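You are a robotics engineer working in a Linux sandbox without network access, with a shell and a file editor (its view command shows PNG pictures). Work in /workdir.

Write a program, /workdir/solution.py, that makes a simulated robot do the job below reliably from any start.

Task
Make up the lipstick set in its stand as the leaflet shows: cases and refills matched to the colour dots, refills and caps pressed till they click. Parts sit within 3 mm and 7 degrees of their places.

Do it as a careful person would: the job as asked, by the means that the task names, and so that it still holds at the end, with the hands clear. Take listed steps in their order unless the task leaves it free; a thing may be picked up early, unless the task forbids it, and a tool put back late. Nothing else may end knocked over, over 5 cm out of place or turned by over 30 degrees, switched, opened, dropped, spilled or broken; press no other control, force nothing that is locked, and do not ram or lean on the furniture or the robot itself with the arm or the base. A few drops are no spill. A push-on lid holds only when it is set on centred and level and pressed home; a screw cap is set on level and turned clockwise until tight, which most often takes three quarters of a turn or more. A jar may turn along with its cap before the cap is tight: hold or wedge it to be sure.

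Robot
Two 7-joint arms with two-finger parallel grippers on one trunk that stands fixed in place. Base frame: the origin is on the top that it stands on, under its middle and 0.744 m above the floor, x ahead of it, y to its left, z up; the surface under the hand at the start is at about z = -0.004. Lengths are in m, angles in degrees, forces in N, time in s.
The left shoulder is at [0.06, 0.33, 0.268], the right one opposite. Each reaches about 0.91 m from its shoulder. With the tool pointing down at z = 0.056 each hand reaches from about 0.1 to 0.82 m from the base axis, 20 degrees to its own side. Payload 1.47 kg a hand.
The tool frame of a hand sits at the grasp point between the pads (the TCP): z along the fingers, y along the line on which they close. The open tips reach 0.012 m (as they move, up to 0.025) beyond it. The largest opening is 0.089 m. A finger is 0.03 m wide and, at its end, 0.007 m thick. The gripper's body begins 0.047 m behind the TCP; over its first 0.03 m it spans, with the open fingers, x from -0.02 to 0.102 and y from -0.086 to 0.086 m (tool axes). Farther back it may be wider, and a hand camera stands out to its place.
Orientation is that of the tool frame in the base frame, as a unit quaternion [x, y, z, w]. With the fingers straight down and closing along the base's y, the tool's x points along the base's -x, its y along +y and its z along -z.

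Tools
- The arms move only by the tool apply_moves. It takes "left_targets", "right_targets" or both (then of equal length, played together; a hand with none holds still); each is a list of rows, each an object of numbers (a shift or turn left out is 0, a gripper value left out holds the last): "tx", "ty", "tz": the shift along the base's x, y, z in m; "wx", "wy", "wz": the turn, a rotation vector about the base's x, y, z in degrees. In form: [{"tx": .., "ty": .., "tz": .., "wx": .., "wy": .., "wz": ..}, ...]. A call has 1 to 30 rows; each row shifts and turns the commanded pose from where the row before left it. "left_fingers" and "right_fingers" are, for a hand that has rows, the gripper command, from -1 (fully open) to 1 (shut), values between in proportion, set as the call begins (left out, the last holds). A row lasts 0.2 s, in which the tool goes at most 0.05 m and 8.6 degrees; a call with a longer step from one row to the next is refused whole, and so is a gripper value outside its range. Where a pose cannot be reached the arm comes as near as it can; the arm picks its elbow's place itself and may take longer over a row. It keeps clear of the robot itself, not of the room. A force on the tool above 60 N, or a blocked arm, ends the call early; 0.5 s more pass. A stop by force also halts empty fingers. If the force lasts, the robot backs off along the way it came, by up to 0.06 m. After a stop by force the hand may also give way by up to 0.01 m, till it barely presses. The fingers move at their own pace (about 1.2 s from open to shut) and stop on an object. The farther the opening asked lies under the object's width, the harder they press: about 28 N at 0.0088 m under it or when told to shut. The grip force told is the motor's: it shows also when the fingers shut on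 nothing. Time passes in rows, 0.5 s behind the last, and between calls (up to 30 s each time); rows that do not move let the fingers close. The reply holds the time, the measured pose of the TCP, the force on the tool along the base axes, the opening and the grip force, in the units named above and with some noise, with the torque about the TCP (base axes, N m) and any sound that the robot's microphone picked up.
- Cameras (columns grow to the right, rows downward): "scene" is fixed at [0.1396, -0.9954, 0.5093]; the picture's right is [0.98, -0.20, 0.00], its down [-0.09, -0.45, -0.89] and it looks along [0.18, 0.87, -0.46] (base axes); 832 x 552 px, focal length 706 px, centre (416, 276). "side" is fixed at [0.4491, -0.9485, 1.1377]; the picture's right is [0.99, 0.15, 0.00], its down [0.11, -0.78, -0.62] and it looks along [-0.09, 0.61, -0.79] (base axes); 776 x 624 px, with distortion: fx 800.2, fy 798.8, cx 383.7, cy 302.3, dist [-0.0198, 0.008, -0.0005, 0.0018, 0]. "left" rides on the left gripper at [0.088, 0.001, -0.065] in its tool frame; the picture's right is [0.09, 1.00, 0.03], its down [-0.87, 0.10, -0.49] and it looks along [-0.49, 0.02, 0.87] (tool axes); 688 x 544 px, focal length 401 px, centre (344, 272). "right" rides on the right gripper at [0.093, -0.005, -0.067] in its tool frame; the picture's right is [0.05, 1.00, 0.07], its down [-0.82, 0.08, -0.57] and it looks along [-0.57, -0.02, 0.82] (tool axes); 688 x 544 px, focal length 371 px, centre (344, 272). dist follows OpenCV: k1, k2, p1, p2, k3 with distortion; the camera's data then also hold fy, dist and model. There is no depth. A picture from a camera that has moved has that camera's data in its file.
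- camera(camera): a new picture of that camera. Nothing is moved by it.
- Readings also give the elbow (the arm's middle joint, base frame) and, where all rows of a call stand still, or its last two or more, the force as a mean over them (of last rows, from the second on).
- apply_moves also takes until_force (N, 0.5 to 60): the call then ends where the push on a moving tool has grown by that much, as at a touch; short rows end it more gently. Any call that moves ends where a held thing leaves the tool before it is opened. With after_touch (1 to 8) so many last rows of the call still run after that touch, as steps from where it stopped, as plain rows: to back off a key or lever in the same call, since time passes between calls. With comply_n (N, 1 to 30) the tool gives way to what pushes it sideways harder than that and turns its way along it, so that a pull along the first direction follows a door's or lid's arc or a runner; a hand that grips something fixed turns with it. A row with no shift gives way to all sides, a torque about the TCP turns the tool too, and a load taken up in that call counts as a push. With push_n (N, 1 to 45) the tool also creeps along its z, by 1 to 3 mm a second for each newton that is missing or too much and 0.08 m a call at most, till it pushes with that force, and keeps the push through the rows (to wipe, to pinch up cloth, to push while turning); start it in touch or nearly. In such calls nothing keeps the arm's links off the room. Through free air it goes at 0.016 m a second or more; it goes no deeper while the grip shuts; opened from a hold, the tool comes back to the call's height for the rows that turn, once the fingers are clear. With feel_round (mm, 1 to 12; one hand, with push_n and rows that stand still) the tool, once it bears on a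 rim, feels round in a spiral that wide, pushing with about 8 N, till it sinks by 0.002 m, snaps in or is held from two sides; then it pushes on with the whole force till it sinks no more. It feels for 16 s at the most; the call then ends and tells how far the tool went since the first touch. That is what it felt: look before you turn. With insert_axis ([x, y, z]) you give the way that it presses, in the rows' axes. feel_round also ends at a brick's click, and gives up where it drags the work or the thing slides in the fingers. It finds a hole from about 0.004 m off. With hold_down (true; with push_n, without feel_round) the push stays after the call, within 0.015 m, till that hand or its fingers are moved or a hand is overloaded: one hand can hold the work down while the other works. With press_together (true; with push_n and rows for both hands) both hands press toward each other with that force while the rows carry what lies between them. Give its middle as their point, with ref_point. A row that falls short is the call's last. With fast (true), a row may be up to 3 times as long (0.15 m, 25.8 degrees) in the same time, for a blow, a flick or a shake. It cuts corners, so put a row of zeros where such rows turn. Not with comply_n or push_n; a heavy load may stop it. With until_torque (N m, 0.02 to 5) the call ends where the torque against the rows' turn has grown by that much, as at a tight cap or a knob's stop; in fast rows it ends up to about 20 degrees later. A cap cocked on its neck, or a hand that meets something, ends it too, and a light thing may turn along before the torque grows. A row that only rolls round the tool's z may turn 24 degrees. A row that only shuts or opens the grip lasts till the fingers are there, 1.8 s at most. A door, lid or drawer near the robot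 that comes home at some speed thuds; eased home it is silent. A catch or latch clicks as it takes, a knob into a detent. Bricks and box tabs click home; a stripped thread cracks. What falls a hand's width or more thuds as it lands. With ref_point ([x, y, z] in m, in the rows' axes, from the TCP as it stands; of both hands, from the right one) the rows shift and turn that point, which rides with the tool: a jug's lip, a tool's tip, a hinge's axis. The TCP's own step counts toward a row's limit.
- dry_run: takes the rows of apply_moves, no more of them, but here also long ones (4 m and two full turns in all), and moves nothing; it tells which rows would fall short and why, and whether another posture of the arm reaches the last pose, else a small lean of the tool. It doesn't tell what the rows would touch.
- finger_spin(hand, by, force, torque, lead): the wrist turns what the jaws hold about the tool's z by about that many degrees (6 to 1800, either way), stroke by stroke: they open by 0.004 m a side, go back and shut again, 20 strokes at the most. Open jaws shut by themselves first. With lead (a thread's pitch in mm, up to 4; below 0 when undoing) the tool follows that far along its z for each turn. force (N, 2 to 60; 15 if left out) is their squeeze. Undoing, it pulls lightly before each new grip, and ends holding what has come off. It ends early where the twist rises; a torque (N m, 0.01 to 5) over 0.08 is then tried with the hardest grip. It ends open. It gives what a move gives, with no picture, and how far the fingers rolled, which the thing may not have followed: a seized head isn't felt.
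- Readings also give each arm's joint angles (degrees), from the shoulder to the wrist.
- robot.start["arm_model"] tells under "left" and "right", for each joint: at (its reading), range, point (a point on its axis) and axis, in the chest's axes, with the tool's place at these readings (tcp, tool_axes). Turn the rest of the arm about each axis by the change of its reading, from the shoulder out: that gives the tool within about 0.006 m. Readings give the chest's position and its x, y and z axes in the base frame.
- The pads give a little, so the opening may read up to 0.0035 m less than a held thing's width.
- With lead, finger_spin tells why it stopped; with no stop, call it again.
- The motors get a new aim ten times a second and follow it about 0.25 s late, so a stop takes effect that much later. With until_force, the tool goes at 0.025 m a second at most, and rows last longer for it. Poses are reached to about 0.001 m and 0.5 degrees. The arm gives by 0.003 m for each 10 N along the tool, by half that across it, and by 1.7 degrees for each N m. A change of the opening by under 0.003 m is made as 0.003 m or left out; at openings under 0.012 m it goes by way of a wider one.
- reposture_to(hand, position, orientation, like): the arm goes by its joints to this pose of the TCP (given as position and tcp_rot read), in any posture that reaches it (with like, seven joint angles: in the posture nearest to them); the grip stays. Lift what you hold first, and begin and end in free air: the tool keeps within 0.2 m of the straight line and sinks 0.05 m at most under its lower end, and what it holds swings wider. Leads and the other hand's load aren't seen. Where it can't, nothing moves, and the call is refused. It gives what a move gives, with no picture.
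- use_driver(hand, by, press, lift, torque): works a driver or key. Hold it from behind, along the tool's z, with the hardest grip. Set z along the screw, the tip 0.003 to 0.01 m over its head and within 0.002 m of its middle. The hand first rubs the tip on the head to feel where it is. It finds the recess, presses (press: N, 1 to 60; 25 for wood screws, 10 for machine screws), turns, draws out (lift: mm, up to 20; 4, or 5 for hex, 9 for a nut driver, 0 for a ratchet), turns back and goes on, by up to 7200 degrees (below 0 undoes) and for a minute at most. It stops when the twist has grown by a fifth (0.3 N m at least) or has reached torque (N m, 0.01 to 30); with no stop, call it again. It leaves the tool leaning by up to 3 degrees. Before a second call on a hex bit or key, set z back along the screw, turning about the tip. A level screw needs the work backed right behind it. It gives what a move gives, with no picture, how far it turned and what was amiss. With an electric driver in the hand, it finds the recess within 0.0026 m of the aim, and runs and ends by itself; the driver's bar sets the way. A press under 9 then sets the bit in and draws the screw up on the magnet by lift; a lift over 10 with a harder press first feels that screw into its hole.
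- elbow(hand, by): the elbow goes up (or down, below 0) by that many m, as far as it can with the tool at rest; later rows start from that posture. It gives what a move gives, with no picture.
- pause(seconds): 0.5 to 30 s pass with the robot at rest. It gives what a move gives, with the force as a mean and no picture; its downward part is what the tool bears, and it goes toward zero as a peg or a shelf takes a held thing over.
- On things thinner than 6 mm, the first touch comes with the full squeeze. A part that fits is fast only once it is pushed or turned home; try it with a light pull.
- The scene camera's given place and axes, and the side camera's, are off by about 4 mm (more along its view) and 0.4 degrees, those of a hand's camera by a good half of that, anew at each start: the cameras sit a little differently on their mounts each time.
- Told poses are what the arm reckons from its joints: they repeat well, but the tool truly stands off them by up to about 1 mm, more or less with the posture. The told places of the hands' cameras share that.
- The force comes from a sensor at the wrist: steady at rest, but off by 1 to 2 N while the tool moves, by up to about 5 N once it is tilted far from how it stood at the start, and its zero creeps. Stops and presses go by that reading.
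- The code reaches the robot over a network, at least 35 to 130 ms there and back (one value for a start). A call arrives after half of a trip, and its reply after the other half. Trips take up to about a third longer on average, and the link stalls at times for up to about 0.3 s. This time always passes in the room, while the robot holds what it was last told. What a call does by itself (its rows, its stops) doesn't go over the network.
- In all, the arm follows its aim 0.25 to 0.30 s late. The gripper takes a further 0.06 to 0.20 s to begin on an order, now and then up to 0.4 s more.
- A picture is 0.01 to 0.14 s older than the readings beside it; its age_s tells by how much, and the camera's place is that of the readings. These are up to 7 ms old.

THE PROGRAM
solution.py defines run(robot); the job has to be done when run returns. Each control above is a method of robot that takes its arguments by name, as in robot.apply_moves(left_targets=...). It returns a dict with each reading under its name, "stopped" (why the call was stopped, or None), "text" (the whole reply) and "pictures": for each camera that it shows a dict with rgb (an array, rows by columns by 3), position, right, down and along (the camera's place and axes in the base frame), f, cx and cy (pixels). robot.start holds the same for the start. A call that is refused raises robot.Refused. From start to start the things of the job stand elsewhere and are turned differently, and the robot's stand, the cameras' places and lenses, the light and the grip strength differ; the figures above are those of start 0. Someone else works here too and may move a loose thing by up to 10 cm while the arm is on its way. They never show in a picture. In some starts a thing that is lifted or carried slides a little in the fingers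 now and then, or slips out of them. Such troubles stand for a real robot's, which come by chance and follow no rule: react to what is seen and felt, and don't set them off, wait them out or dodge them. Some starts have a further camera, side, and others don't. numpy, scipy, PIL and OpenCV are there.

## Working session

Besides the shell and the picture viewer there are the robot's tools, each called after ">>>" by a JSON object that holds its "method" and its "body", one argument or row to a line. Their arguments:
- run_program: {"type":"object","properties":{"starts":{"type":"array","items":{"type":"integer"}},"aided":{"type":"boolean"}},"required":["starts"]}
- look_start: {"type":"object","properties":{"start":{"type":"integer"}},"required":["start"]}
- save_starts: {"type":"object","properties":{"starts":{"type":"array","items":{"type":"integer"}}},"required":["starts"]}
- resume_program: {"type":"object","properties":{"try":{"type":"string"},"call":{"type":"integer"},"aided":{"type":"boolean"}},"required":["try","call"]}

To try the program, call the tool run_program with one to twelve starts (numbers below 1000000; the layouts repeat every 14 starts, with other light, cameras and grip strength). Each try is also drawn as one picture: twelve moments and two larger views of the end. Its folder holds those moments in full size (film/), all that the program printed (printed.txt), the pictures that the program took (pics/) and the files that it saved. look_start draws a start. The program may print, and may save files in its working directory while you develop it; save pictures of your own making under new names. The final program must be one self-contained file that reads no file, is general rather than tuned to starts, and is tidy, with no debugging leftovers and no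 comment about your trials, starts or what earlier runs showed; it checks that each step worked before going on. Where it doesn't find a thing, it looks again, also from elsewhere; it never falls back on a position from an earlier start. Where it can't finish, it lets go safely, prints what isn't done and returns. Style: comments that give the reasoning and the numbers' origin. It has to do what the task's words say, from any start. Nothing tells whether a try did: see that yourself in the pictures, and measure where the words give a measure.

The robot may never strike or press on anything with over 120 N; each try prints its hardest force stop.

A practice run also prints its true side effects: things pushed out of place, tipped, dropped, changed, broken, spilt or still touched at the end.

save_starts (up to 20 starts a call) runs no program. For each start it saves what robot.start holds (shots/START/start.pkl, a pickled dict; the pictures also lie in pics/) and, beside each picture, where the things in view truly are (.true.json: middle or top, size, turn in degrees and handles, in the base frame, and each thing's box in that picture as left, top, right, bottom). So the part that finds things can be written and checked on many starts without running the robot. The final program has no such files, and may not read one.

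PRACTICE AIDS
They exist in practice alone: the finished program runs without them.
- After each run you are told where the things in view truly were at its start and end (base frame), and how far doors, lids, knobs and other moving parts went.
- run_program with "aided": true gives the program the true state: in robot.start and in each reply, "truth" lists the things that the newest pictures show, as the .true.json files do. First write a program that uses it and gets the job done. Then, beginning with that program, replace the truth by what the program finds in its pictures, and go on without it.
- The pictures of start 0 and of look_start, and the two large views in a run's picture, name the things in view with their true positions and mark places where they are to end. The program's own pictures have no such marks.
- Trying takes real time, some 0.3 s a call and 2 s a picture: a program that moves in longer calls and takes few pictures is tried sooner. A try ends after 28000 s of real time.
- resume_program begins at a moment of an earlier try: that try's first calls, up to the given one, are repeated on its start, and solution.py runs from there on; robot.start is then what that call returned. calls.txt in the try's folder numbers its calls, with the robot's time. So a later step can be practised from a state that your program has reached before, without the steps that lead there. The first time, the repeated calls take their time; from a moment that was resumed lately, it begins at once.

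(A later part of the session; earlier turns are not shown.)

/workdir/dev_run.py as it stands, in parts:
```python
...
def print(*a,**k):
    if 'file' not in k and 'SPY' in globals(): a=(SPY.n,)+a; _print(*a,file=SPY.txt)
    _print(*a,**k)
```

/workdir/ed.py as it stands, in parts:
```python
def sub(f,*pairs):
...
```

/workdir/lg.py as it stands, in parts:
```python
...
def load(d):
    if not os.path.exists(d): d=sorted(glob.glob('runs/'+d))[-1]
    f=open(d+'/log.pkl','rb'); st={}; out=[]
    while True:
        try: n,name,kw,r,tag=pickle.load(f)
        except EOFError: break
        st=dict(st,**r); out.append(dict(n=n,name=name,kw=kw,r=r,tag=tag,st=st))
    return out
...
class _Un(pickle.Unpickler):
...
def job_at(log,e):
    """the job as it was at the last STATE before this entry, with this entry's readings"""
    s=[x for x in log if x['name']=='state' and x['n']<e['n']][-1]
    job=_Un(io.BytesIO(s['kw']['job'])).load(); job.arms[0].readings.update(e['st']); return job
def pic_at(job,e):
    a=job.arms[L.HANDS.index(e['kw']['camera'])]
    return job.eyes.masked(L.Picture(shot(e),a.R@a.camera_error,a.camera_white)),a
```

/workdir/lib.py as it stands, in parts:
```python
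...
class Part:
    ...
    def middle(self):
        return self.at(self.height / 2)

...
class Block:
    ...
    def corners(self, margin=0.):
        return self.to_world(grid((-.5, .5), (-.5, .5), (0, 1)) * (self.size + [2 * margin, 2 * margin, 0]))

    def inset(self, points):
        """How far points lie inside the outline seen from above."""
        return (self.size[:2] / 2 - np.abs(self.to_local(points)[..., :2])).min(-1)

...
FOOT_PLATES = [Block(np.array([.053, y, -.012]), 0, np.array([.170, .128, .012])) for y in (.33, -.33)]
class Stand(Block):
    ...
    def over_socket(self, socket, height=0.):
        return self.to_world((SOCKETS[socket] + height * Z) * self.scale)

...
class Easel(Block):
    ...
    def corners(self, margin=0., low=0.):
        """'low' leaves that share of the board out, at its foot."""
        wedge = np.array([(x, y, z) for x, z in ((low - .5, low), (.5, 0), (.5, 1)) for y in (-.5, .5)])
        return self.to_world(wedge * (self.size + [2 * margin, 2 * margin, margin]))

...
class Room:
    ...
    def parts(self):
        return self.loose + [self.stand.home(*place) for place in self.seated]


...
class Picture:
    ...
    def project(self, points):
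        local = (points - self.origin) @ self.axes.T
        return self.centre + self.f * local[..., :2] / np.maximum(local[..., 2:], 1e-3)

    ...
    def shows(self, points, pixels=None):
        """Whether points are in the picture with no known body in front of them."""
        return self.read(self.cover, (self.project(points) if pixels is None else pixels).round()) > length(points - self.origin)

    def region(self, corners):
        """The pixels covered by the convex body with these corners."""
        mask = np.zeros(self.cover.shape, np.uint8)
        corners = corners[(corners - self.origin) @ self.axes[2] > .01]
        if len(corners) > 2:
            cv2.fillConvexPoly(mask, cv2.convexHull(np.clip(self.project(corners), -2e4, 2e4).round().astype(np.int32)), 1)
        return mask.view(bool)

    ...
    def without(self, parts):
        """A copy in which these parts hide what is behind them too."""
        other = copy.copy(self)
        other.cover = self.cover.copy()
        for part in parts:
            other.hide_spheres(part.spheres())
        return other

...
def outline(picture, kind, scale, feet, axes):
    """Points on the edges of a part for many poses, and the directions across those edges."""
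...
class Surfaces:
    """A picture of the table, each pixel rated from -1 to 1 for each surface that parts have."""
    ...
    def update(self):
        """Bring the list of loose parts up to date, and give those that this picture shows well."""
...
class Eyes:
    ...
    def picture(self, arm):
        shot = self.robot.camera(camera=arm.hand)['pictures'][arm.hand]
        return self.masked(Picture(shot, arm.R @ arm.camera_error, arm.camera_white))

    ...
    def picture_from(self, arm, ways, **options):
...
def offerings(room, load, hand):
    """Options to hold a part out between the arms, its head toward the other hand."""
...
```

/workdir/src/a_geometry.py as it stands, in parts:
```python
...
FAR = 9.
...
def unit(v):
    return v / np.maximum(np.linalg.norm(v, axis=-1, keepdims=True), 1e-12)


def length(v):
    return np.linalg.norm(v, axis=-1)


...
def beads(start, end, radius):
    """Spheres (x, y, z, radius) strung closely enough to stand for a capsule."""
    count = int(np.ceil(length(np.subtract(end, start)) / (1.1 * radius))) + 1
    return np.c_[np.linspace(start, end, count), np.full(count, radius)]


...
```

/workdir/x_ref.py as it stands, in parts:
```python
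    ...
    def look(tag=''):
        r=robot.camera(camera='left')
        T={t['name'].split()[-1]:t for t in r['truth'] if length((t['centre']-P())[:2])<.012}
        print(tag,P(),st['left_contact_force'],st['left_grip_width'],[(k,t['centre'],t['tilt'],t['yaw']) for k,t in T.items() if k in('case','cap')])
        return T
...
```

```bash
cd /workdir && cat src/i_job.py
```

```text
# --------------------------------------------------------------------------- the job

HARDEST_PRESS = 50.                 # N; push fits are said to need up to about 42
CATCH = .0013                       # a part rests so far over its seat till its catch gives
PATIENCE = 14                       # setbacks with one kind of part before the job is given up


class Job:
    def __init__(self, robot):
        self.room, readings = Room(), dict(robot.start)
        self.arms = [Arm(robot, hand, readings, self.room) for hand in HANDS]
        self.arms[0].other, self.arms[1].other = self.arms[::-1]
        self.eyes = Eyes(robot, self.arms, self.room)
        self.troubles = Counter()       # setbacks by part, and misfits by cap and socket
        self.search_from = WORK_AREA
        self.part = self.socket = None  # what is being put in now, and where
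        self.strikes = 0                # setbacks since it was picked up
        self.picked_with = None         # the tool's orientation then
        self.owed = None                # a step that has to come before any other

    def open_sockets(self, kind):
        """Where a part of this kind can go next."""
        if kind is BRUSH:
            return [4] * ((BRUSH, 4) not in self.room.seated)
        return [socket for socket in range(4)
                if sum(place[1] == socket for place in self.room.seated) == KINDS.index(kind)]

    def choose(self, kind):
        """The next part and its socket. There is one part of each colour, which settles close calls."""
        sockets = self.open_sockets(kind)
        parts = self.eyes.gather(kind, len(sockets), self.search_from)
        if not parts:
            raise Setback(f'no {kind.name} is to be seen')
        pairs = list(zip(parts, sockets))
        if kind in (CASE, REFILL):
            tints, colours = np.array([part.tint for part in parts]), self.room.colours[sockets]
            unlike = cdist(tints, colours) ** 2 + cdist(unit(tints), unit(colours)) ** 2
            pairs = [(parts[i], sockets[j]) for i, j in zip(*linear_sum_assignment(unlike))]
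        return min(pairs, key=lambda pair: (self.troubles[pair[0]], length(pair[0].middle - self.room.stand.foot)))

    # ---- taking

    def reach(self, part):
        """Bring an open hand over a loose part; give the arm and its way down."""
        for grasps_of, play in itertools.product((ready_grasps, makeshift_grasps), (.016, .008)):
            if found := self.enter_with_either(part, part.width + play, grasps_of(part)):
                return found
        self.eyes.confirm(part)
        if part in self.room.loose and not upright(part):
            self.roll_free(part)
        raise Setback(f'there is no room to grasp the {part.kind.name}')

    def enter_with_either(self, part, opening, options):
        """Bring the arm that suits best to the beginning of an option; give it and its way, or None."""
        plans = []
        for arm in self.arms:
            ways = Space(self.room, arm.hand, opening, without=[part.foot]).ways(arm.q, options)
            plans += [(way.cost, arm, itertools.chain([way], ways)) for way in itertools.islice(ways, 1)]
        # After a setback chance has a say, so that the same thing isn't tried over and over.
        for _, arm, ways in sorted(plans, key=lambda plan: plan[0] + self.troubles[part] * RANDOM.random()):
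            arm.set_opening(opening)
            with suppress(Setback):
                return arm, arm.enter(ways)
        return None

    def roll_free(self, part):
        """Roll a part away from what it has come to lie against."""
        if found := self.enter_with_either(part, 0, strokes(self.room, part)):
            arm, way = found
            _, (start, R), (end, _) = way.poses
            with arm.reaching():
                if arm.approach(start, R):
                    arm.touch_down(start[2] - .016)
                    arm.shift(end - start, step=.002, push_n=3)

    def take(self, part):
        """Pick a loose part up, after a last look from just over it, and give the arm that has it."""
        planned = replace(part)
        arm, way = self.reach(part)
        if part not in self.eyes.scan(self.eyes.picture(arm)):
            self.eyes.confirm(part)
            if part not in self.room.loose:
                raise Setback(f'the {part.kind.name} is gone from its place')
            arm.enter([way])
        if not part.is_near(planned):
            raise Setback(f'the {part.kind.name} is not where it was seen before')
        spin = Rotation.from_rotvec(np.cross(planned.axis, part.axis)).as_matrix()
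        (over, R), (p, _) = [(part.middle + spin @ (at - planned.middle), spin @ facing) for at, facing in way.poses]
        arm.move(over, R)
        with arm.reaching(unit(over - p)):
            if not arm.approach(p, R):
                if length(arm.p - p) > .003:
                    raise Setback(f'the fingers met something on the way to the {part.kind.name}')
                arm.shift(.001 * Z)     # that was the table
            arm.grip(part)
            self.room.loose.remove(part)
            self.picked_with, self.strikes = arm.R, 0
        return arm

    def put_down(self, arm):
        """Set the part down in the open, from where any grasp can be had."""
        room, opening = self.room, arm.load.width + .012
        R = pose_for(arm.load, WORK_AREA, Z, Y)[1] if by_head(arm.load) else self.picked_with
        way = arm.enter(Space(room, arm.hand, opening).ways(arm.q, resting_places(room, arm.load, arm.p, R)))
        with arm.reaching():
            arm.approach(*way.poses[-1])
            room.loose.append(at_rest(arm.carried, room.level))
            arm.release(opening)

    def hand_over(self, giver):
        """Pass a part to the other hand, which takes it by the head. Tells whether there was room for that."""
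        taker, opening = giver.other, giver.load.width + .02

        def receiving(q=None):
            p, R = (giver.p, giver.R) if q is None else tool_pose(giver.hand, q)
            hand = giver.spheres(q)[:-len(giver.load.spheres())]
            return Space(self.room, taker.hand, opening, hand).ways(taker.q, receptions(giver.load.moved(p, R), R))

        fingers = placed(hand_spheres(opening), *receptions(giver.load, np.eye(3))[0][1][-1])
        if gaps_to(fingers[fingers[:, 3] < .008], hand_spheres(giver.opening)).min() < .003:
            return False
        taker.set_opening(opening)
        ways = Space(self.room, giver.hand, giver.opening, load=giver.load).ways(giver.q, offerings(giver.load, giver.hand))
        giver.enter(way for way in itertools.islice(ways, 0, 240, 3) if next(receiving(way.postures[0]), None))
        (back, R), (p, _) = taker.enter(receiving(), other_stays=True).poses
        planned = giver.carried
        giver.load = fit_held([self.eyes.picture(arm) for arm in self.arms], giver.load, giver.p, giver.R)
        if not giver.carried.is_near(planned):
            raise Setback(f'the {planned.kind.name} has shifted in the fingers')
        shift = giver.carried.middle - planned.middle
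        part, p = planned.moved(shift, np.eye(3)), p + shift
        taker.move(back + shift, R)
        with taker.reaching(part.axis):
            if not taker.approach(p, R):
                raise Setback('the hands touched as one was to pass a part to the other')
            taker.grip(part)
            giver.release(opening)
        return True

    # ---- putting in

    def insert(self, arm, socket):
        """Lower the held part into its place and let go.

        The caps look alike, but not every case has a catch for every cap. One that finds
        none sinks right down to the case's shoulder; it is kept, to be tried on the next.
        """
        room, kind, opening = self.room, arm.load.kind, arm.load.width + .010
        space = Space(room, arm.hand, opening, without=[room.stand.over_socket(socket)])
        options = insertions(room.stand, arm.load, socket)
        way = arm.enter(space.ways(arm.q, with_detour(options, room.stand.cap_to_top) if kind is CAP else options))
        (over, planned), home = way.poses[0], self.eyes.take_aim(arm, socket).home(kind, socket)
        arm.other.give_way(arm.spheres(way.postures, guard=0), gap=.005)
        p, R = pose_for(arm.load, home.foot, Z, planned[:, 1])
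        if length((p - over)[:2]) > .012 or length(rotation_between(planned, R)) > 6 * DEG:
            raise Setback(f'the {kind.name} has shifted against the stand')
        over, arm.clicked = np.r_[p[:2], over[2]], False
        if kind is CAP:
            p = self.feel_height(arm, over, p, R)
        arm.move(over, R)
        with arm.reaching():
            if not self.sink(arm, p, R):
                raise Setback(f'the {kind.name} does not go into its place')
            # Each time that a case is tried again, it takes less to give it a chance.
            caught = arm.clicked or arm.p[2] - p[2] > CATCH * (.8 - .3 * self.troubles[self.part, socket])
            if kind is CAP and not caught and self.draw_off(arm, socket):
                self.troubles[self.part, socket] += 1
                return
            arm.release(opening)
            room.seated.append((kind, socket))
            if kind in (REFILL, CAP) and not arm.clicked:
                self.owed = partial(self.press_home, arm, kind, socket)

    def feel_height(self, arm, over, p, R):
        """Correct the height of a cap's seat, which no camera tells finely enough, by touching the stand with it."""
        top = p + self.room.stand.cap_to_top
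        arm.move(np.r_[top[:2], over[2]], R)
        with arm.reaching():
            if arm.approach(top + .008 * Z, R):
                arm.touch_down(top[2] - .011)
            error = arm.p[2] - top[2]
        if abs(error) > .006:
            raise Setback('the cap does not touch the stand where it should')
        return p + error * Z

    def sink(self, arm, p, R):
        """Go down till the part bears, and tell whether it is in.

        If it bears on the rim, it is lifted and tried a little to each side: sliding it on
        the rim would tilt it and drag the stand. The holes leave about 1.2 mm of play.
        """
        kind = arm.load.kind
        clear = ((kind.mouth - kind.seat) * self.room.scale + .005) * Z
        tries = [0 * Z, *.0017 * heading(np.array([0, 3, 1, 4, 2, 5]) * 60 * DEG), *.0033 * heading(np.arange(10) * 108 * DEG)]
        for aside in tries:
            if not arm.approach(p + aside + clear, R):
                return False
            arm.touch_down(p[2] - .009)
            if arm.p[2] < p[2] + (.006 if kind in (REFILL, CAP) else .0035):
                # Beside its case, a refill would go 6 mm too deep.
                return arm.p[2] > p[2] - .0035
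            arm.shift((p + clear - arm.p) * Z, step=.005)
        return False

    def draw_off(self, arm, socket):
        """Pull lightly at the held part and tell whether it comes off its case; if not, both are set back.

        A case is so light that mere friction lifts it. So the part is swayed on its way up,
        and a picture must show the case at home before it can have left its 15 mm deep socket.
        A case that hangs on by its last few mm looks nearly so; it shows 7 mm higher up.
        """
        (p, R), share = (arm.p, arm.R), np.linspace(0, 1, 29)

        def leaves_case(rise, sway):
            path = np.outer(np.minimum(1.4 * share, 1), rise * Z) + sway * np.sin(7 * np.pi * share)[:, None] * heading(np.pi * share)
            arm.play([arm.rows(step)[0] for step in np.diff(path, axis=0)])
            return self.eyes.case_at_home(arm, socket)

        for sway in (.0018, .0026, .0026):
            arm.move(p + .004 * Z, R, step=.003, until_force=TOUCH)
            if leaves_case(.0095, sway) and leaves_case(.007, sway):
                return True
        arm.move(np.r_[p[:2], arm.p[2]], R)
        arm.touch_down(p[2] - .004)
        return False

    def press(self, arm, most_slide):
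        """Push down ever harder till it clicks or the part slides in the fingers.

        A pushing arm bends outward, which would drag the stand; each step allows for that.
        """
        (p, R), yielding = (arm.p, arm.R), give(arm.hand, arm.q)
        sent = np.zeros(6)
        for _ in range(25):
            step = -yielding * np.clip(HARDEST_PRESS + 1 - arm.force[2], 1, 4)
            step += .5 * np.r_[(p - arm.p) * [1, 1, 0], rotation_between(arm.R, R)]
            sent += step
            arm.shift(step[:3], step[3:], step=.002)
            if arm.clicked or arm.force[2] > HARDEST_PRESS or p[2] - arm.p[2] > most_slide:
                break
        back = np.r_[(arm.p[2] - p[2]) * Z, 0, 0, 0] - sent
        arm.shift(back[:3], back[3:], step=.005)

    def hover(self, arm, part, socket, opening, hold=None):
        """Bring an empty hand over a part in its place; give that part as the hand sees it, and the tool's turn."""
        arm.set_opening(opening)
        space = Space(self.room, arm.hand, opening, without=[part.foot])
        (_, R), _ = arm.enter(space.ways(arm.q, insertions(self.room.stand, held_by_head(part, hold), socket))).poses
        return self.eyes.locate_stand(self.eyes.picture(arm)).home(part.kind, socket), R

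    def press_home(self, arm, kind, socket):
        """Press a part that has settled in its place till it clicks.

        A cap is pressed on its top with the shut fingertips. A refill is gripped by its
        barrel, to spare the lipstick; if the pads slide, they are set on its collar.
        """
        part = self.room.stand.home(kind, socket)
        opening, holds = (0, [part.height]) if kind is CAP else (part.width + .010, [None, part.firm + .002])
        part, R = self.hover(arm, part, socket, opening, holds[0])
        with arm.reaching():
            for hold in holds:
                p, _ = pose_for(held_by_head(part, hold), part.foot + CATCH * Z, Z, R[:, 1])
                if kind is CAP:
                    if arm.approach(p + .006 * Z, R):
                        arm.touch_down(p[2] - .007)
                    there = abs(arm.p[2] - p[2]) < .004
                elif there := arm.approach(p, R):
                    arm.set_opening(0)
                    there = abs(arm.opening - part.width) < .003
                if there:
                    self.press(arm, .004)
                arm.set_opening(opening)
                if arm.clicked or not there:
                    break
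        self.owed = None
        if not arm.clicked:
            self.room.seated.remove((kind, socket))
            self.troubles[self.part, socket] += 1
            self.owed = partial(self.retrieve, arm, kind, socket)
            raise Setback(f'the {kind.name} did not click' if there else f'the {kind.name} is not felt in its place')

    def retrieve(self, arm, kind, socket):
        """Feel for a part that may be in its place without being home, and take it out to begin anew."""
        part = self.room.stand.home(kind, socket)
        opening = part.width + .012
        part, R = self.hover(arm, part, socket, opening)
        self.owed, self.search_from = None, part.foot
        with arm.reaching():
            if not arm.approach(pose_for(held_by_head(part), part.foot + CATCH * Z, Z, R[:, 1])[0], R):
                raise Setback(f'something lies by the place of the {kind.name}')
            arm.grip(part)
            if kind in (REFILL, CAP) and not self.draw_off(arm, socket):
                print(f'The {kind.name} holds against a light pull, though no click was heard.')
                arm.release(opening)
                self.room.seated.append((kind, socket))

    # ---- the whole

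    def deliver(self, arm, socket):
        """Bring a held part one stage nearer to its place."""
        if self.strikes >= 3:
            self.put_down(arm)
        elif by_head(arm.load):
            self.insert(arm, socket)
        elif not self.hand_over(arm):
            self.put_down(arm)

    def step(self, kind):
        arm = next((arm for arm in self.arms if arm.load), None)
        if self.owed:
            self.owed()
        elif not arm:
            self.part, self.socket = self.choose(kind)
            self.search_from = self.part.middle
            self.take(self.part)
        else:
            if kind is CAP:
                self.socket = min(self.open_sockets(CAP), key=lambda socket: self.troubles[self.part, socket])
            self.deliver(arm, self.socket)

    def note_slip(self, arm, lost):
        """A part that slips right over its place may have dropped in; else it is looked for below."""
        self.search_from = lost.middle * [1, 1, 0]
        if self.room.stand and length((lost.foot - self.room.stand.over_socket(self.socket))[:2]) < .012:
            self.owed = partial(self.retrieve, arm, lost.kind, self.socket)

    def persist(self, step, is_done):
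        """Repeat a step till something is done. Each try begins from what is known by then."""
        setbacks = 0
        while not is_done():
            try:
                if not self.room.stand:
                    for picture in self.eyes.find_blocks(WORK_AREA):
                        Surfaces(picture, self.room).update()
                step()
            except Setback as setback:
                print(f'Setback: {setback}.')
                setbacks, self.strikes = setbacks + 1, self.strikes + 1
                self.troubles[self.part] += 1
                if isinstance(setback, Slipped):
                    self.note_slip(setback.arm, setback.part)
                if setbacks > PATIENCE:
                    raise

    def take_stock(self):
        """Find every part before any is moved: the hands have to keep clear of them all."""
        unsought = list(KINDS)

        def seek():
            self.eyes.gather(unsought[0], 1 if unsought[0] is BRUSH else 4, WORK_AREA)
            unsought.pop(0)

        self.eyes.find_room()
        self.persist(seek, lambda: not unsought)

    def work(self):
        for kind in KINDS:
            self.persist(partial(self.step, kind), lambda: not self.open_sockets(kind) and not self.owed)

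    def leave(self):
        """Set down whatever is still held, and take the hands well clear of the stand."""
        for arm in self.arms * 2:       # the second round is for what failed in the first
            try:
                if arm.load:
                    self.put_down(arm)
                if self.room.stand:
                    arm.give_way(beads(self.room.stand.over_socket(0), self.room.stand.over_socket(4), .12))
            except Setback as setback:
                print(f'Setback: {setback}.')

    def report(self):
        places = [(kind, socket) for kind in KINDS for socket in ([4] if kind is BRUSH else range(4))]
        undone = [f'{kind.name} in place {socket + 1}' for kind, socket in places
                  if (kind, socket) not in self.room.seated or self.owed and self.owed.args[1:] == (kind, socket)]
        print(f'Not done: {", ".join(undone)}.' if undone else 'The set is complete.')


def run(robot):
    job = Job(robot)
    try:
        job.take_stock()
        job.work()
    except Exception as error:      # whatever it is, the hands must still let go
        print(f'The job is given up: {error}.')
    job.leave()
    job.report()
```

```bash
cd /workdir && cat lg.py ed.py build.py dev_log.py dev_run.py res.py; cat st ov sl; ls runs | tail -30; cat t_feas.py
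```

```text
from ut import *
import lib as L, sys, os
np.set_printoptions(precision=4,suppress=True,linewidth=200)
def load(d):
    if not os.path.exists(d): d=sorted(glob.glob('runs/'+d))[-1]
    f=open(d+'/log.pkl','rb'); st={}; out=[]
    while True:
        try: n,name,kw,r,tag=pickle.load(f)
        except EOFError: break
        st=dict(st,**r); out.append(dict(n=n,name=name,kw=kw,r=r,tag=tag,st=st))
    return out
def shot(e,h=None):
    p=e['r']['pictures']; p=p[h] if h else list(p.values())[0]
    return dict(p,rgb=cv2.imdecode(p['rgb'],1))
def arms_of(log,e,room=None):
    if 'arms' not in log[0]:
        rd=dict(log[0]['st'],pictures={h:shot(log[0],h) for h in L.HANDS}); log[0]['arms']=[L.Arm(None,h,rd,room) for h in L.HANDS]
    A=[L.copy.copy(a) for a in log[0]['arms']]; A[0].other,A[1].other=A[1],A[0]
    for a in A: a.readings=e['st']; a.room=room
    return A
def alltruth(log):
    T=[]
    for e in log:
        for t in e['r'].get('truth') or []:
            if all(t['name']!=o['name'] or np.linalg.norm(np.subtract(t['centre'],o['centre']))>.005 for o in T): T.append(t)
    return T
import io
class _Un(pickle.Unpickler):
    def persistent_load(s,n): return getattr(L,n,None)
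def job_at(log,e):
    """the job as it was at the last STATE before this entry, with this entry's readings"""
    s=[x for x in log if x['name']=='state' and x['n']<e['n']][-1]
    job=_Un(io.BytesIO(s['kw']['job'])).load(); job.arms[0].readings.update(e['st']); return job
def pic_at(job,e):
    a=job.arms[L.HANDS.index(e['kw']['camera'])]
    return job.eyes.masked(L.Picture(shot(e),a.R@a.camera_error,a.camera_white)),a
def sub(f,*pairs):
    import glob
    f=(glob.glob('src/'+f+'*') or [f])[0]; s=open(f).read()
    for a,b in zip(pairs[::2],pairs[1::2]):
        if isinstance(a,tuple):
            assert s.count(a[0])==1,(f,a[0],s.count(a[0]))
            i=s.index(a[0]); j=s.index(a[1],i+1) if a[1] else len(s); s=s[:i]+b+s[j:]
        else:
            assert s.count(a)==1,(f,a,s.count(a)); s=s.replace(a,b)
    open(f,'w').write(s)
import glob,sys
s=''.join(open(f).read() for f in sorted(glob.glob('src/*.py')))
open('lib.py','w').write(s)
if len(sys.argv)>1:
    for f in sys.argv[1:]:
        if f!='final': s+='\n'+open(f).read()
    open('solution.py','w').write(s.rstrip()+'\n')
import pickle,time as _time,traceback
np.set_printoptions(precision=4,suppress=True,linewidth=200)
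class Spy:
    """Records every call; pictures are stored as PNG."""
    def __init__(s,robot):
        s.r=robot; s.start=robot.start; s.Refused=robot.Refused; s.f=open('log.pkl','wb'); s.tag=''; s.truth={}; s.n=0; s.txt=open('log.txt','w')
        s.keep('start',{},robot.start)
    last_truth=[]
    def note(s,name,data): pickle.dump((s.n,name,data,{},s.tag),s.f); s.f.flush()
    def keep(s,name,kw,r):
        d=dict(r)
        d['pictures']={k:dict(v,rgb=cv2.imencode('.png',np.asarray(v['rgb']))[1]) for k,v in (r.get('pictures') or {}).items()}
        pickle.dump((s.n,name,kw,d,s.tag),s.f); s.f.flush()
        if r.get('pictures'):
            s.last_truth=r.get('truth') or []
            for t in r.get('truth') or []: s.truth[(t['name'],tuple(t['centre']))]=t
    def __getattr__(s,name):
        def f(**kw):
            s.n+=1
            try: r=getattr(s.r,name)(**kw)
            except s.Refused as e:
                print(s.n,'REFUSED',name,kw.get('hand'),np.round(kw.get('like',[])),str(e)[:200],file=s.txt); s.n-=1; raise
            s.keep(name,kw,r)
            extra=[('stop' if 'as much as was asked' in l else l[:260]) for l in r['text'].split('\n') if not l.startswith(('left_','right_','chest','clock','left joints','right joints','stops so','hardest','truth'))]
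            if name=='reposture_to':
                e=np.array(r[kw['hand']+'_joint angles'])-kw['like']
                if abs(e).max()>20 or r['stopped']: print(s.n,'rp',kw['hand'],np.round(kw['like']),e.round(),r['stopped'])
            if name=='dry_run' and 'fall short' in r['text']: print(s.n,'dry',list(kw),r['text'][:250])
            if 'clock' in r:
                h=kw.get('hand') or ('left' if 'left_targets' in kw else 'right')
                rows=kw.get(h+'_targets',[]); d=np.array([sum(x.get(k,0) for x in rows) for k in('tx','ty','tz')])*1000
                print(s.n,name[:5],h[0],round(r['clock'],1),d.round(1),' '.join(f'{k.split(chr(95))[-1][:3]}={v:.2g}' for k,v in kw.items() if k not in('hand','position','like','orientation','insert_axis') and 'targets' not in k),'->',(np.array(r[h+'_position'])*1000).round(1),'F',r[h+'_contact_force'],'w',r[h+'_grip_width'],extra or '',file=s.txt)
            else: print(s.n,name,kw.get('camera',''),s.tag,file=s.txt)
            s.txt.flush()
            return r
        return f
def _trace(cls,name,fmt):
    f=getattr(cls,name)
    def g(self,*a,**k):
        old=SPY.tag; SPY.tag=name; n0=SPY.n; t=_time.process_time(); r='EXC'
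        try:
            r=f(self,*a,**k); return r
        finally:
            SPY.tag=old
            try: m=fmt(self,r,*a)
            except Exception as e: m='?'
            if m is not None and SPY.n>n0: print(f'[{n0+1}-{SPY.n}] {name} {m} {_time.process_time()-t:.0f}s',file=SPY.txt)
    g.__name__=name; setattr(cls,name,g)
def _truth_err(P):
    T=[t for t in SPY.last_truth if P.kind.name in t['name'] and 'holder' not in t['name']]
    if T:
        t=min(T,key=lambda t:length(P.middle-t['centre'])); return P.middle-t['centre'],t['tilt']-np.degrees(np.arccos(abs(P.axis[2])))
    return np.full(3,np.nan),np.nan
_fit_held=fit_held
def fit_held(pictures,load,p,R):
    out=_fit_held(pictures,load,p,R); e,t=_truth_err(out.moved(p,R))
    print('  held',load.kind.name,len(pictures),'change',((out.foot-load.foot)*1000).round(1),np.degrees(np.cross(load.axis,out.axis)[1]).round(1),'err(tool)',(e@R*1000).round(1),round(t,1),file=SPY.txt)
    SPY.note('origins',[q.origin for q in pictures]); SPY.note('held',(load.kind.name,load.scale,load.foot,load.axis,out.foot,out.axis,p,R,len(pictures))); return out
RESUME=None
_run=run
PATIENCE=6
def run(robot):
    global SPY
    SPY=robot=Spy(robot); t0=_time.process_time()
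    if not hasattr(Job,'_t'):
        Job._t=1
        _trace(Job,'take',lambda s,r,P:f'{P.kind.name} {P.middle} {getattr(r,"hand",r)}')
        _trace(Job,'sink',lambda s,r,a,p,R:f'{r} dz {(a.p[2]-p[2])*1000:.1f} aside {((a.p-p)@R*1000)[:2].round(1)}')
        for n in('hand_over','put_down','insert','press_home','draw_off','retrieve','roll_free'):
            if hasattr(Job,n): _trace(Job,n,lambda s,r,a,*x:f'{getattr(a,"hand","")} {r}')
        _trace(Eyes,'gather',lambda s,r,k,*x:f'{k.name} {[p.middle[:2].round(3).tolist()+p.tint.round(2).tolist() for p in r]}')
        _trace(Eyes,'find_blocks',lambda s,r,*x:f'{s.room.stand.foot} {s.room.stand.yaw/DEG:.1f} {s.room.scale:.3f} {s.room.colours.round(2).tolist()}')
        def loud(f):
            def g(*a):
                try: return f(*a)
                except Setback: raise
                except Exception: print(traceback.format_exc()[-1500:]); raise
            return g
        Job.persist=loud(Job.persist); Eyes.find_room=loud(Eyes.find_room)
        for n in('step',):
            def wrap(f,n=n):
                def g(self,*a):
                    SPY.note('state',dump_state(self)); print('STATE',SPY.n,n,file=SPY.txt); return f(self,*a)
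                return g
            setattr(Job,n,wrap(getattr(Job,n)))
    try:
        if RESUME:
            SPY.n=RESUME[0]; job=_Un(io.BytesIO(RESUME[1])).load(); job.arms[0].readings.update(robot.start)
            globals().get('resumed',Job.work)(job)
            job.leave(); job.report()
        else: _run(robot)
    except Exception: traceback.print_exc(file=__import__('sys').stdout)
    print('end','cpu',round(_time.process_time()-t0),'calls',robot.n)
import io
class _Pk(pickle.Pickler):
    def persistent_id(s,o):
        if o is SPY: return 'SPY'
        if isinstance(o,Kind): return o.name.upper()
        if isinstance(o,type) and o.__module__==Job.__module__ and globals().get(o.__name__) is o: return o.__name__
class _Un(pickle.Unpickler):
    def persistent_load(s,n): return globals().get(n)
def dump_state(job):
    r=job.room; B=lambda b:b and (b.foot,b.yaw,b.size)
    job.arms[0].readings.pop('pictures',None); job.arms[0].readings.pop('truth',None); f=io.BytesIO(); _Pk(f).dump(job)
    return dict(job=f.getvalue(),blocks=[B(b) for b in(r.table,r.easel,r.stand,r.holder)],scale=r.scale,colours=r.colours,loose=[(p.kind.name,p.foot,p.axis,p.tints) for p in r.loose],
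                seated=[(k.name,i) for k,i in r.seated],cams=[(a.camera_place,a.camera_axes,a.camera_error,a.camera_white) for a in job.arms])

_print=print
def print(*a,**k):
    if 'file' not in k and 'SPY' in globals(): a=(SPY.n,)+a; _print(*a,file=SPY.txt)
    _print(*a,**k)
import sys,os
from lg import *
log=load(sys.argv[1]); n=int(sys.argv[2])
e=[e for e in log if e['name']=='state' and e['n']==n][0]
open('dev_res.py','w').write('RESUME=%r\n'%((n,e['kw']['job']),))
os.system('python build.py dev_log.py dev_run.py dev_res.py '+' '.join(sys.argv[3:]))
#!/bin/bash
# one-line stats per run
for r in "$@"; do echo -n "$r: "; grep -E "\] (sink|take|draw_off|put_down|retrieve)|heard|Setback" runs/$r/log.txt | python -c "
import sys,re
o=[]
for l in sys.stdin:
    w=l.split()
    if 'Setback' in l: o.append('!'+w[0])
    elif 'heard' in l: o.append(re.search(r'heard: (\w+)',l)[1][:2]+str(round(float(re.search(r'F \[.*?, .*?, (.*?)\]',l)[1]))))
    else:
        a,b=map(int,w[0][1:-1].split('-'))
        if w[1]=='take': o.append('|'+w[2][:3])
        elif w[1]=='sink': o.append(w[4]+'*'*((b-a-2)//4)+('' if w[2]=='True' else 'X'))
        else: o.append(w[1][:4]+(str(b-a+1) if w[1]=='draw_off' and b-a>2 else ''))
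print(' '.join(o))
"; done
#!/bin/bash
# overview of a run
grep -E "^\[|heard|Setback|rou=|left the tool" runs/$1/log.txt | grep -v -E "\] (insert|press_home) .* None|hand_over .* True" | sed -E 's/apply (.) [0-9.]* \[[^]]*\]/\1/; s/-> \[[^]]*\] //; s/the (left|right) tool went since the first touch//; s/ +/ /g' | cut -c1-${2:-110}
#!/bin/bash
# sl run from to
awk -v a=$2 -v b=$3 '$1+0>0{n=$1+0} n>=a&&n<=b' runs/$1/log.txt | sed -E 's/(apply|repos) (.) [0-9.]* /\1 \2 /; s/apply //; s/\[0 0 0\] //; s/  +/ /g' | grep -v -E "dry_run|^STATE" | cut -c1-${4:-170}
018_start3
019_start3
020_start3
021_start3
022_start3
023_start3
024_start3
025_start3
026_start3
026_start5
027_start5
028_start5
029_start5
030_start5
031_start5
032_start5
033_start5
034_start5
035_start0
035_start1
035_start2
035_start4
036_start10
036_start11
036_start12
036_start13
036_start6
036_start7
036_start8
036_start9
from lg import *
import time
from lib import *
exec(open('dev_truth.py').read())
TB=pickle.load(open('tables.pkl','rb'))
def mkroom(s):
    log=load('01[47]_start%d'%s); room=L.Room(L.Block(TB[s][0],TB[s][1],L.TABLE_SIZE)); room_from(room,alltruth(log)); return room,log
if __name__=='__main__':
  for s in map(int,sys.argv[1:]):
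    room,log=mkroom(s); t0=time.time()
    q0={h:np.radians(log[0]['st'][h+'_joint angles']) for h in L.HANDS}
    o=[]
    for P in room.loose:
        r=[]
        for g in (ready_grasps,makeshift_grasps):
            for h in L.HANDS:
                for play in (.016,.008):
                    S=L.Space(room,h,P.width+play,without=[P.foot])
                    w=next(S.ways(q0[h],g(P)),None)
                    if w:
                        R=w.poses[0][1]; r.append(f"{h[0]}{'' if g is ready_grasps else '*'}{'' if play>.01 else 't'}{w.cost:.1f}"+f"/{np.degrees(np.arcsin(R[2,0])):.0f}/{np.degrees(np.arcsin(R[:,1]@P.axis)):.0f}g{S.gaps(w.postures).min(0)[4]*1000:.0f}"); break
            if r: break
        if g is not ready_grasps or len(r)==1 and float(r[0].split('/')[0].lstrip('lrt'))>1.5: o.append(P.kind.name[:3]+str(P.middle.round(2)[:2])+':'+(','.join(r) or 'NONE'))
    print(s,' '.join(o),f'{time.time()-t0:.0f}s')
    room.seated=[(k,i) for k in L.KINDS[:3] for i in range(4)]; o=[]; room.loose=[]
    for k,i in [(k,i) for k in (L.REFILL,) for i in range(4)]+[(L.BRUSH,4)]:
        P=room.stand.home(k,i); r=[]
        for h in L.HANDS:
            w=next(L.Space(room,h,P.width+.01,without=[P.foot]).ways(q0[h],L.insertions(room.stand,L.held_by_head(P),i)),None)
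            if not w or w.cost>1.2: o.append(f'{i}{h[0]}{w and round(w.cost,1)}')
    if o: print('    ins',o)
```

```bash
cd /workdir && python - <<'E'
import ed
ed.sub('i_','offerings(giver.load, giver.hand))','offerings(self.room, giver.load, giver.hand))')
E
python build.py && cat > t_surf.py <<'E'
from lg import *
import time
def check(run,ns=None,step=1,quiet=False):
    log=load(run)
    for e in [e for e in log if e['name']=='camera' and (ns is None or e['n'] in ns)][::step]:
        try: job=job_at(log,e)
        except IndexError:
            s=[x for x in log if x['name']=='state'][0]
            from lg import _Un
            job=_Un(io.BytesIO(s['kw']['job'])).load(); job.arms[0].readings.update(e['st'])
        if any(a.load for a in job.arms) and ns is None: continue
        if e['tag'] in('draw_off','press_home','retrieve','insert','hand_over') and ns is None: continue
        room=job.room; room.caution=0
        if not room.stand: continue
        room.loose=[]
        pic,a=pic_at(job,e); t=time.time()
        shown=L.Surfaces(pic,room).update()
        T=[t for t in e['r']['truth'] if any(k.name in t['name'] for k in L.KINDS) and 'holder' not in t['name']]
        o=[]
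        for P in shown:
            m=[t for t in T if P.kind.name in t['name'] and L.length(P.middle-t['centre'])<.008]
            if m: T.remove(m[0]); o.append(P.kind.name[:3]+'%.0f'%(1000*L.length(P.middle-m[0]['centre']))) if not quiet else 0
            else: o.append('FALSE '+P.kind.name+str(P.middle.round(3))+str(P.axis.round(1)))
        for t in T:
            c=np.array(t['centre']); ray=pic.origin-c
            if room.stand.inset(c)>0 and t['tilt']<5 and min(L.length((c-room.stand.over_socket(i))[:2]) for i in range(5))<.004: continue
            px=pic.project(c)
            if pic.shows(c[None])[0] and L.length(ray)<.5 and L.unit(ray)[2]>.6 and (px>40).all() and (px<[648,504]).all(): o.append('miss '+t['name'][-10:]+str(c.round(3)))
        if o or not quiet: print(run,e['n'],' '.join(o))
if __name__=='__main__':
    if len(sys.argv)>1:
        for r in sys.argv[2:]: check(r,step=int(sys.argv[1]),quiet=True)
    else:
        check('036_start7',(49,183,186,242)); check('036_start10',(332,335,338)); check('036_start9',(147,187,262)); check('026_start3',(169,))
E
python t_surf.py
```

```text
036_start7 49 ref2 ref2 ref2 cap3
036_start7 183 cas3 FALSE cap[ 0.131 -0.281  0.006][ 0.1 -1.   0. ] ref2 miss ick refill[ 0.126 -0.26   0.003]
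036_start7 186 cas2 FALSE cap[ 0.131 -0.28   0.006][ 0.2 -1.   0. ] ref2 miss ick refill[ 0.126 -0.26   0.003]
036_start7 242 ref2 ref2
036_start10 332 FALSE cap[ 0.129 -0.284  0.004][ 0.3 -1.   0. ] miss ick refill[ 0.116 -0.258  0.   ]
036_start10 335 ref1
036_start10 338 FALSE cap[ 0.122 -0.264  0.004][ 0.5 -0.9  0. ] miss ick refill[ 0.116 -0.258  0.   ]
036_start9 147 
036_start9 187 cas2
036_start9 262 cas2 FALSE case[0.142 0.234 0.019][0. 0. 1.]
026_start3 169 cap2 ref2 miss ick refill[ 0.21  -0.017 -0.002] miss ick refill[0.234 0.115 0.038]
```

```bash
cd /workdir && cat > v_surf.py <<'E'
from lg import *
from lg import _Un
def panel(run,n,pt,r=70):
    log=load(run); e=[e for e in log if e['name']=='camera' and e['n']==n][0]
    try: job=job_at(log,e)
    except IndexError:
        s=[x for x in log if x['name']=='state'][0]
        job=_Un(io.BytesIO(s['kw']['job'])).load(); job.arms[0].readings.update(e['st'])
    room=job.room; room.loose=[]
    pic,a=pic_at(job,e); S=L.Surfaces(pic,room); shown=S.update()
    u,v=pic.project(np.array(pt)).round().astype(int)
    def crop(im):
        im=cv2.copyMakeBorder(im,300,300,300,300,0); return cv2.resize(im[v+300-r:v+300+r,u+300-r:u+300+r],(300,300),interpolation=cv2.INTER_CUBIC)
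    g=lambda m:np.repeat(((m.clip(-1,1)+1)*127).astype(np.uint8)[...,None],3,2)
    rgb=pic.rgb.astype(np.uint8)[...,::-1].copy(); ov=rgb.copy(); ov[S.picture.hidden]=ov[S.picture.hidden]*.7+np.array([70,0,0])
    for P in shown:
        for x in pic.project(L.outline(pic,P.kind,P.scale,P.foot[None],P.axis[None])[0][0]): cv2.circle(ov,tuple(x.round().astype(int)),0,(0,255,0))
    return np.hstack([crop(rgb),crop(ov)]+[crop(g(S.maps[k])) for k in('gold','colour','clear')])
a=sys.argv[1:]
cv2.imwrite('o.png',np.vstack([panel(x.split(',')[0],int(x.split(',')[1]),[float(y) for y in x.split(',')[2:]]) for x in a]))
E
python v_surf.py 036_start7,183,.126,-.26,0 036_start10,332,.116,-.258,0 036_start9,262,.142,.234,.02 026_start3,169,.234,.115,.038
```

```text
(no output)
```

View /workdir/o.png

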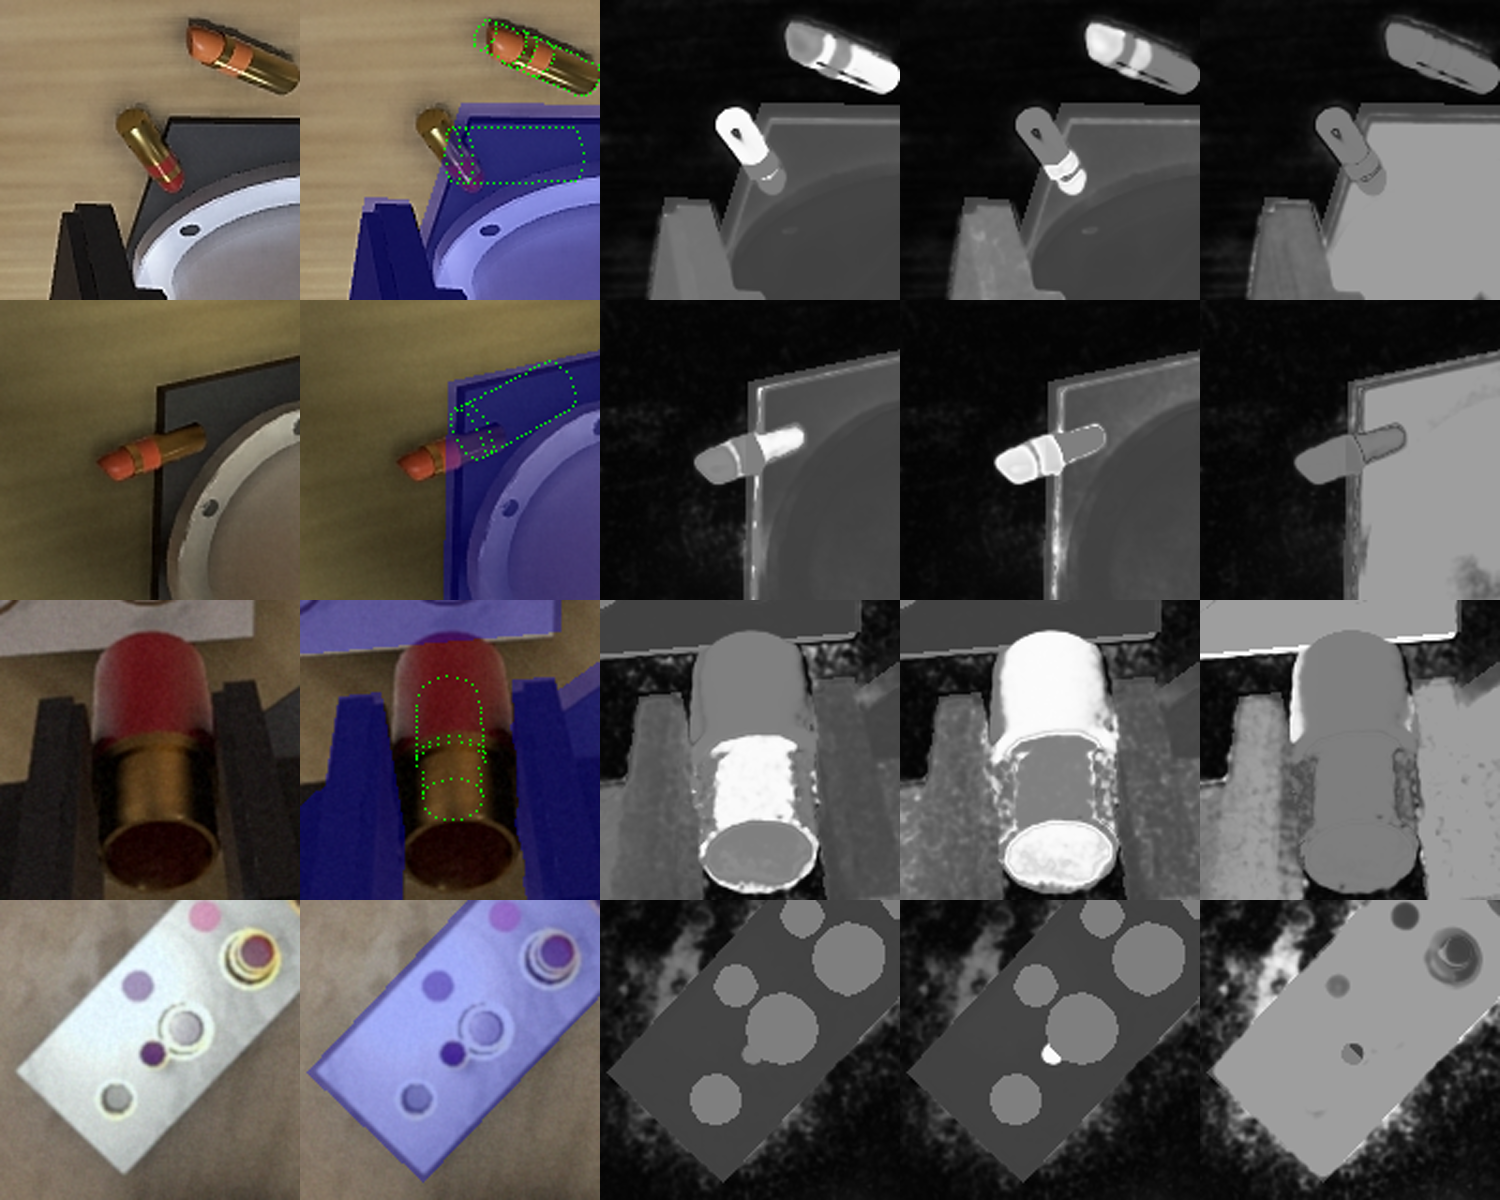

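```bash
cd /workdir && python - <<'E'
import ed
ed.sub('f2_',"""        ratings['clear'][picture.hidden] = np.minimum(ratings['clear'][picture.hidden], .5)
""","""        ratings['clear'][picture.hidden] = np.minimum(ratings['clear'][picture.hidden], .5)
        for plate in FOOT_PLATES:       # a cap is lighter than these
            if (on_plate := picture.region(plate.corners(.002)) & (picture.cover == FAR / 2)).any():
                ratings['clear'][on_plate & (look[..., 2] < np.percentile(look[on_plate, 2], 35) + .25)] = -1
""")
ed.sub('g_',"""        return self.picture_from(arm, ways, keep_free=beads(point, point + distance * Z, distance / 3))
""","""        picture = self.picture_from(arm, ways, keep_free=beads(point, point + distance * Z, distance / 3))
        return picture and picture.without(self.carried())
""","""picture.without(room.parts() + [arm.carried for arm in self.arms if arm.load])""","""picture.without(room.parts() + self.carried())""",
"""    def masked(self, picture):""","""    def carried(self):
        return [arm.carried for arm in self.arms if arm.load]

    def masked(self, picture):""")
E
python build.py; python t_surf.py; (python t_surf.py 4 036_start7 036_start9 036_start10 036_start11 > /tmp/a.txt 2>&1 & python t_surf.py 4 036_start6 036_start8 036_start12 036_start13 035_start1 > /tmp/b.txt 2>&1; wait); cat /tmp/a.txt /tmp/b.txt | cut -c1-200
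```

```text
036_start7 49 ref2 ref2 ref2 cap3
036_start7 183 cas3 ref2 ref2
036_start7 186 cas2 ref2 ref2
036_start7 242 ref2 ref2
036_start10 332 ref1
036_start10 335 ref1
036_start10 338 ref1
036_start9 147 
036_start9 187 cas2
036_start9 262 cas2 FALSE case[0.142 0.234 0.019][0. 0. 1.]
026_start3 169 cap2 ref2 miss ick refill[ 0.21  -0.017 -0.002] miss ick refill[0.234 0.115 0.038]
036_start7 14 miss stick case[0.104 0.168 0.017]
036_start7 67 miss ick refill[ 0.471 -0.398  0.003]
036_start7 370 miss pstick cap[0.061 0.102 0.007]
036_start7 384 miss ick refill[ 0.471 -0.398  0.003]
036_start7 565 FALSE cap[ 0.627 -0.76   0.006][-1.  0.  0.]
036_start9 49 FALSE brush[ 0.131 -0.112  0.004][-0.2  1.   0. ]
036_start9 180 miss pstick cap[0.07  0.535 0.011]
036_start9 244 miss pstick cap[0.07  0.535 0.011]
036_start9 276 miss pstick cap[0.23  0.427 0.011]
036_start9 408 miss stick case[0.095 0.184 0.03 ]
036_start9 427 miss stick case[0.095 0.184 0.03 ]
036_start10 2 FALSE cap[ 0.338 -0.091  0.03 ][ 0.2 -1.   0. ] miss stick case[0.222 0.009 0.014]
036_start10 155 miss pstick cap[0.092 0.195 0.005]
036_start10 447 miss pstick cap[0.267 0.193 0.005]
036_start10 503 miss pstick cap[0.267 0.193 0.005]
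036_start10 589 miss ick refill[ 0.116 -0.258  0.   ]
036_start10 619 miss pstick cap[0.21  0.068 0.005]
036_start6 31 miss stick case[0.291 0.216 0.02 ] miss pstick cap[0.206 0.159 0.01 ]
036_start8 3 miss stick case[0.256 0.064 0.017]
036_start12 25 miss pstick cap[0.212 0.151 0.003]
036_start12 454 miss pstick cap[0.26  0.205 0.003]
036_start13 2 miss stick case[ 0.227 -0.215  0.017]
035_start1 13 miss pstick cap[0.35  0.011 0.002]
Traceback (most recent call last):
  File "/workdir/t_surf.py", line 32, in <module>
    for r in sys.argv[2:]: check(r,step=int(sys.argv[1]),quiet=True)
                           ~~~~~^^^^^^^^^^^^^^^^^^^^^^^^^^^^^^^^^^^^
  File "/workdir/t_surf.py", line 6, in check
    try: job=job_at(log,e)
             ~~~~~~^^^^^^^
  File "/workdir/lg.py", line 33, in job_at
    job=_Un(io.BytesIO(s['kw']['job'])).load(); job.arms[0].readings.update(e['st']); return job
AttributeError: 'Job' object has no attribute 'g'
```

```bash
cd /workdir && python v_surf.py 036_start7,565,.627,-.76,0 036_start9,49,.131,-.112,0 036_start10,2,.338,-.091,.03 036_start10,447,.267,.193,.005 036_start9,408,.095,.184,.03 && python -c "
import cv2; i=cv2.imread('o.png'); cv2.imwrite('o.png',cv2.resize(i,None,fx=.75,fy=.75,interpolation=cv2.INTER_AREA))"
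```

```text
(no output)
```

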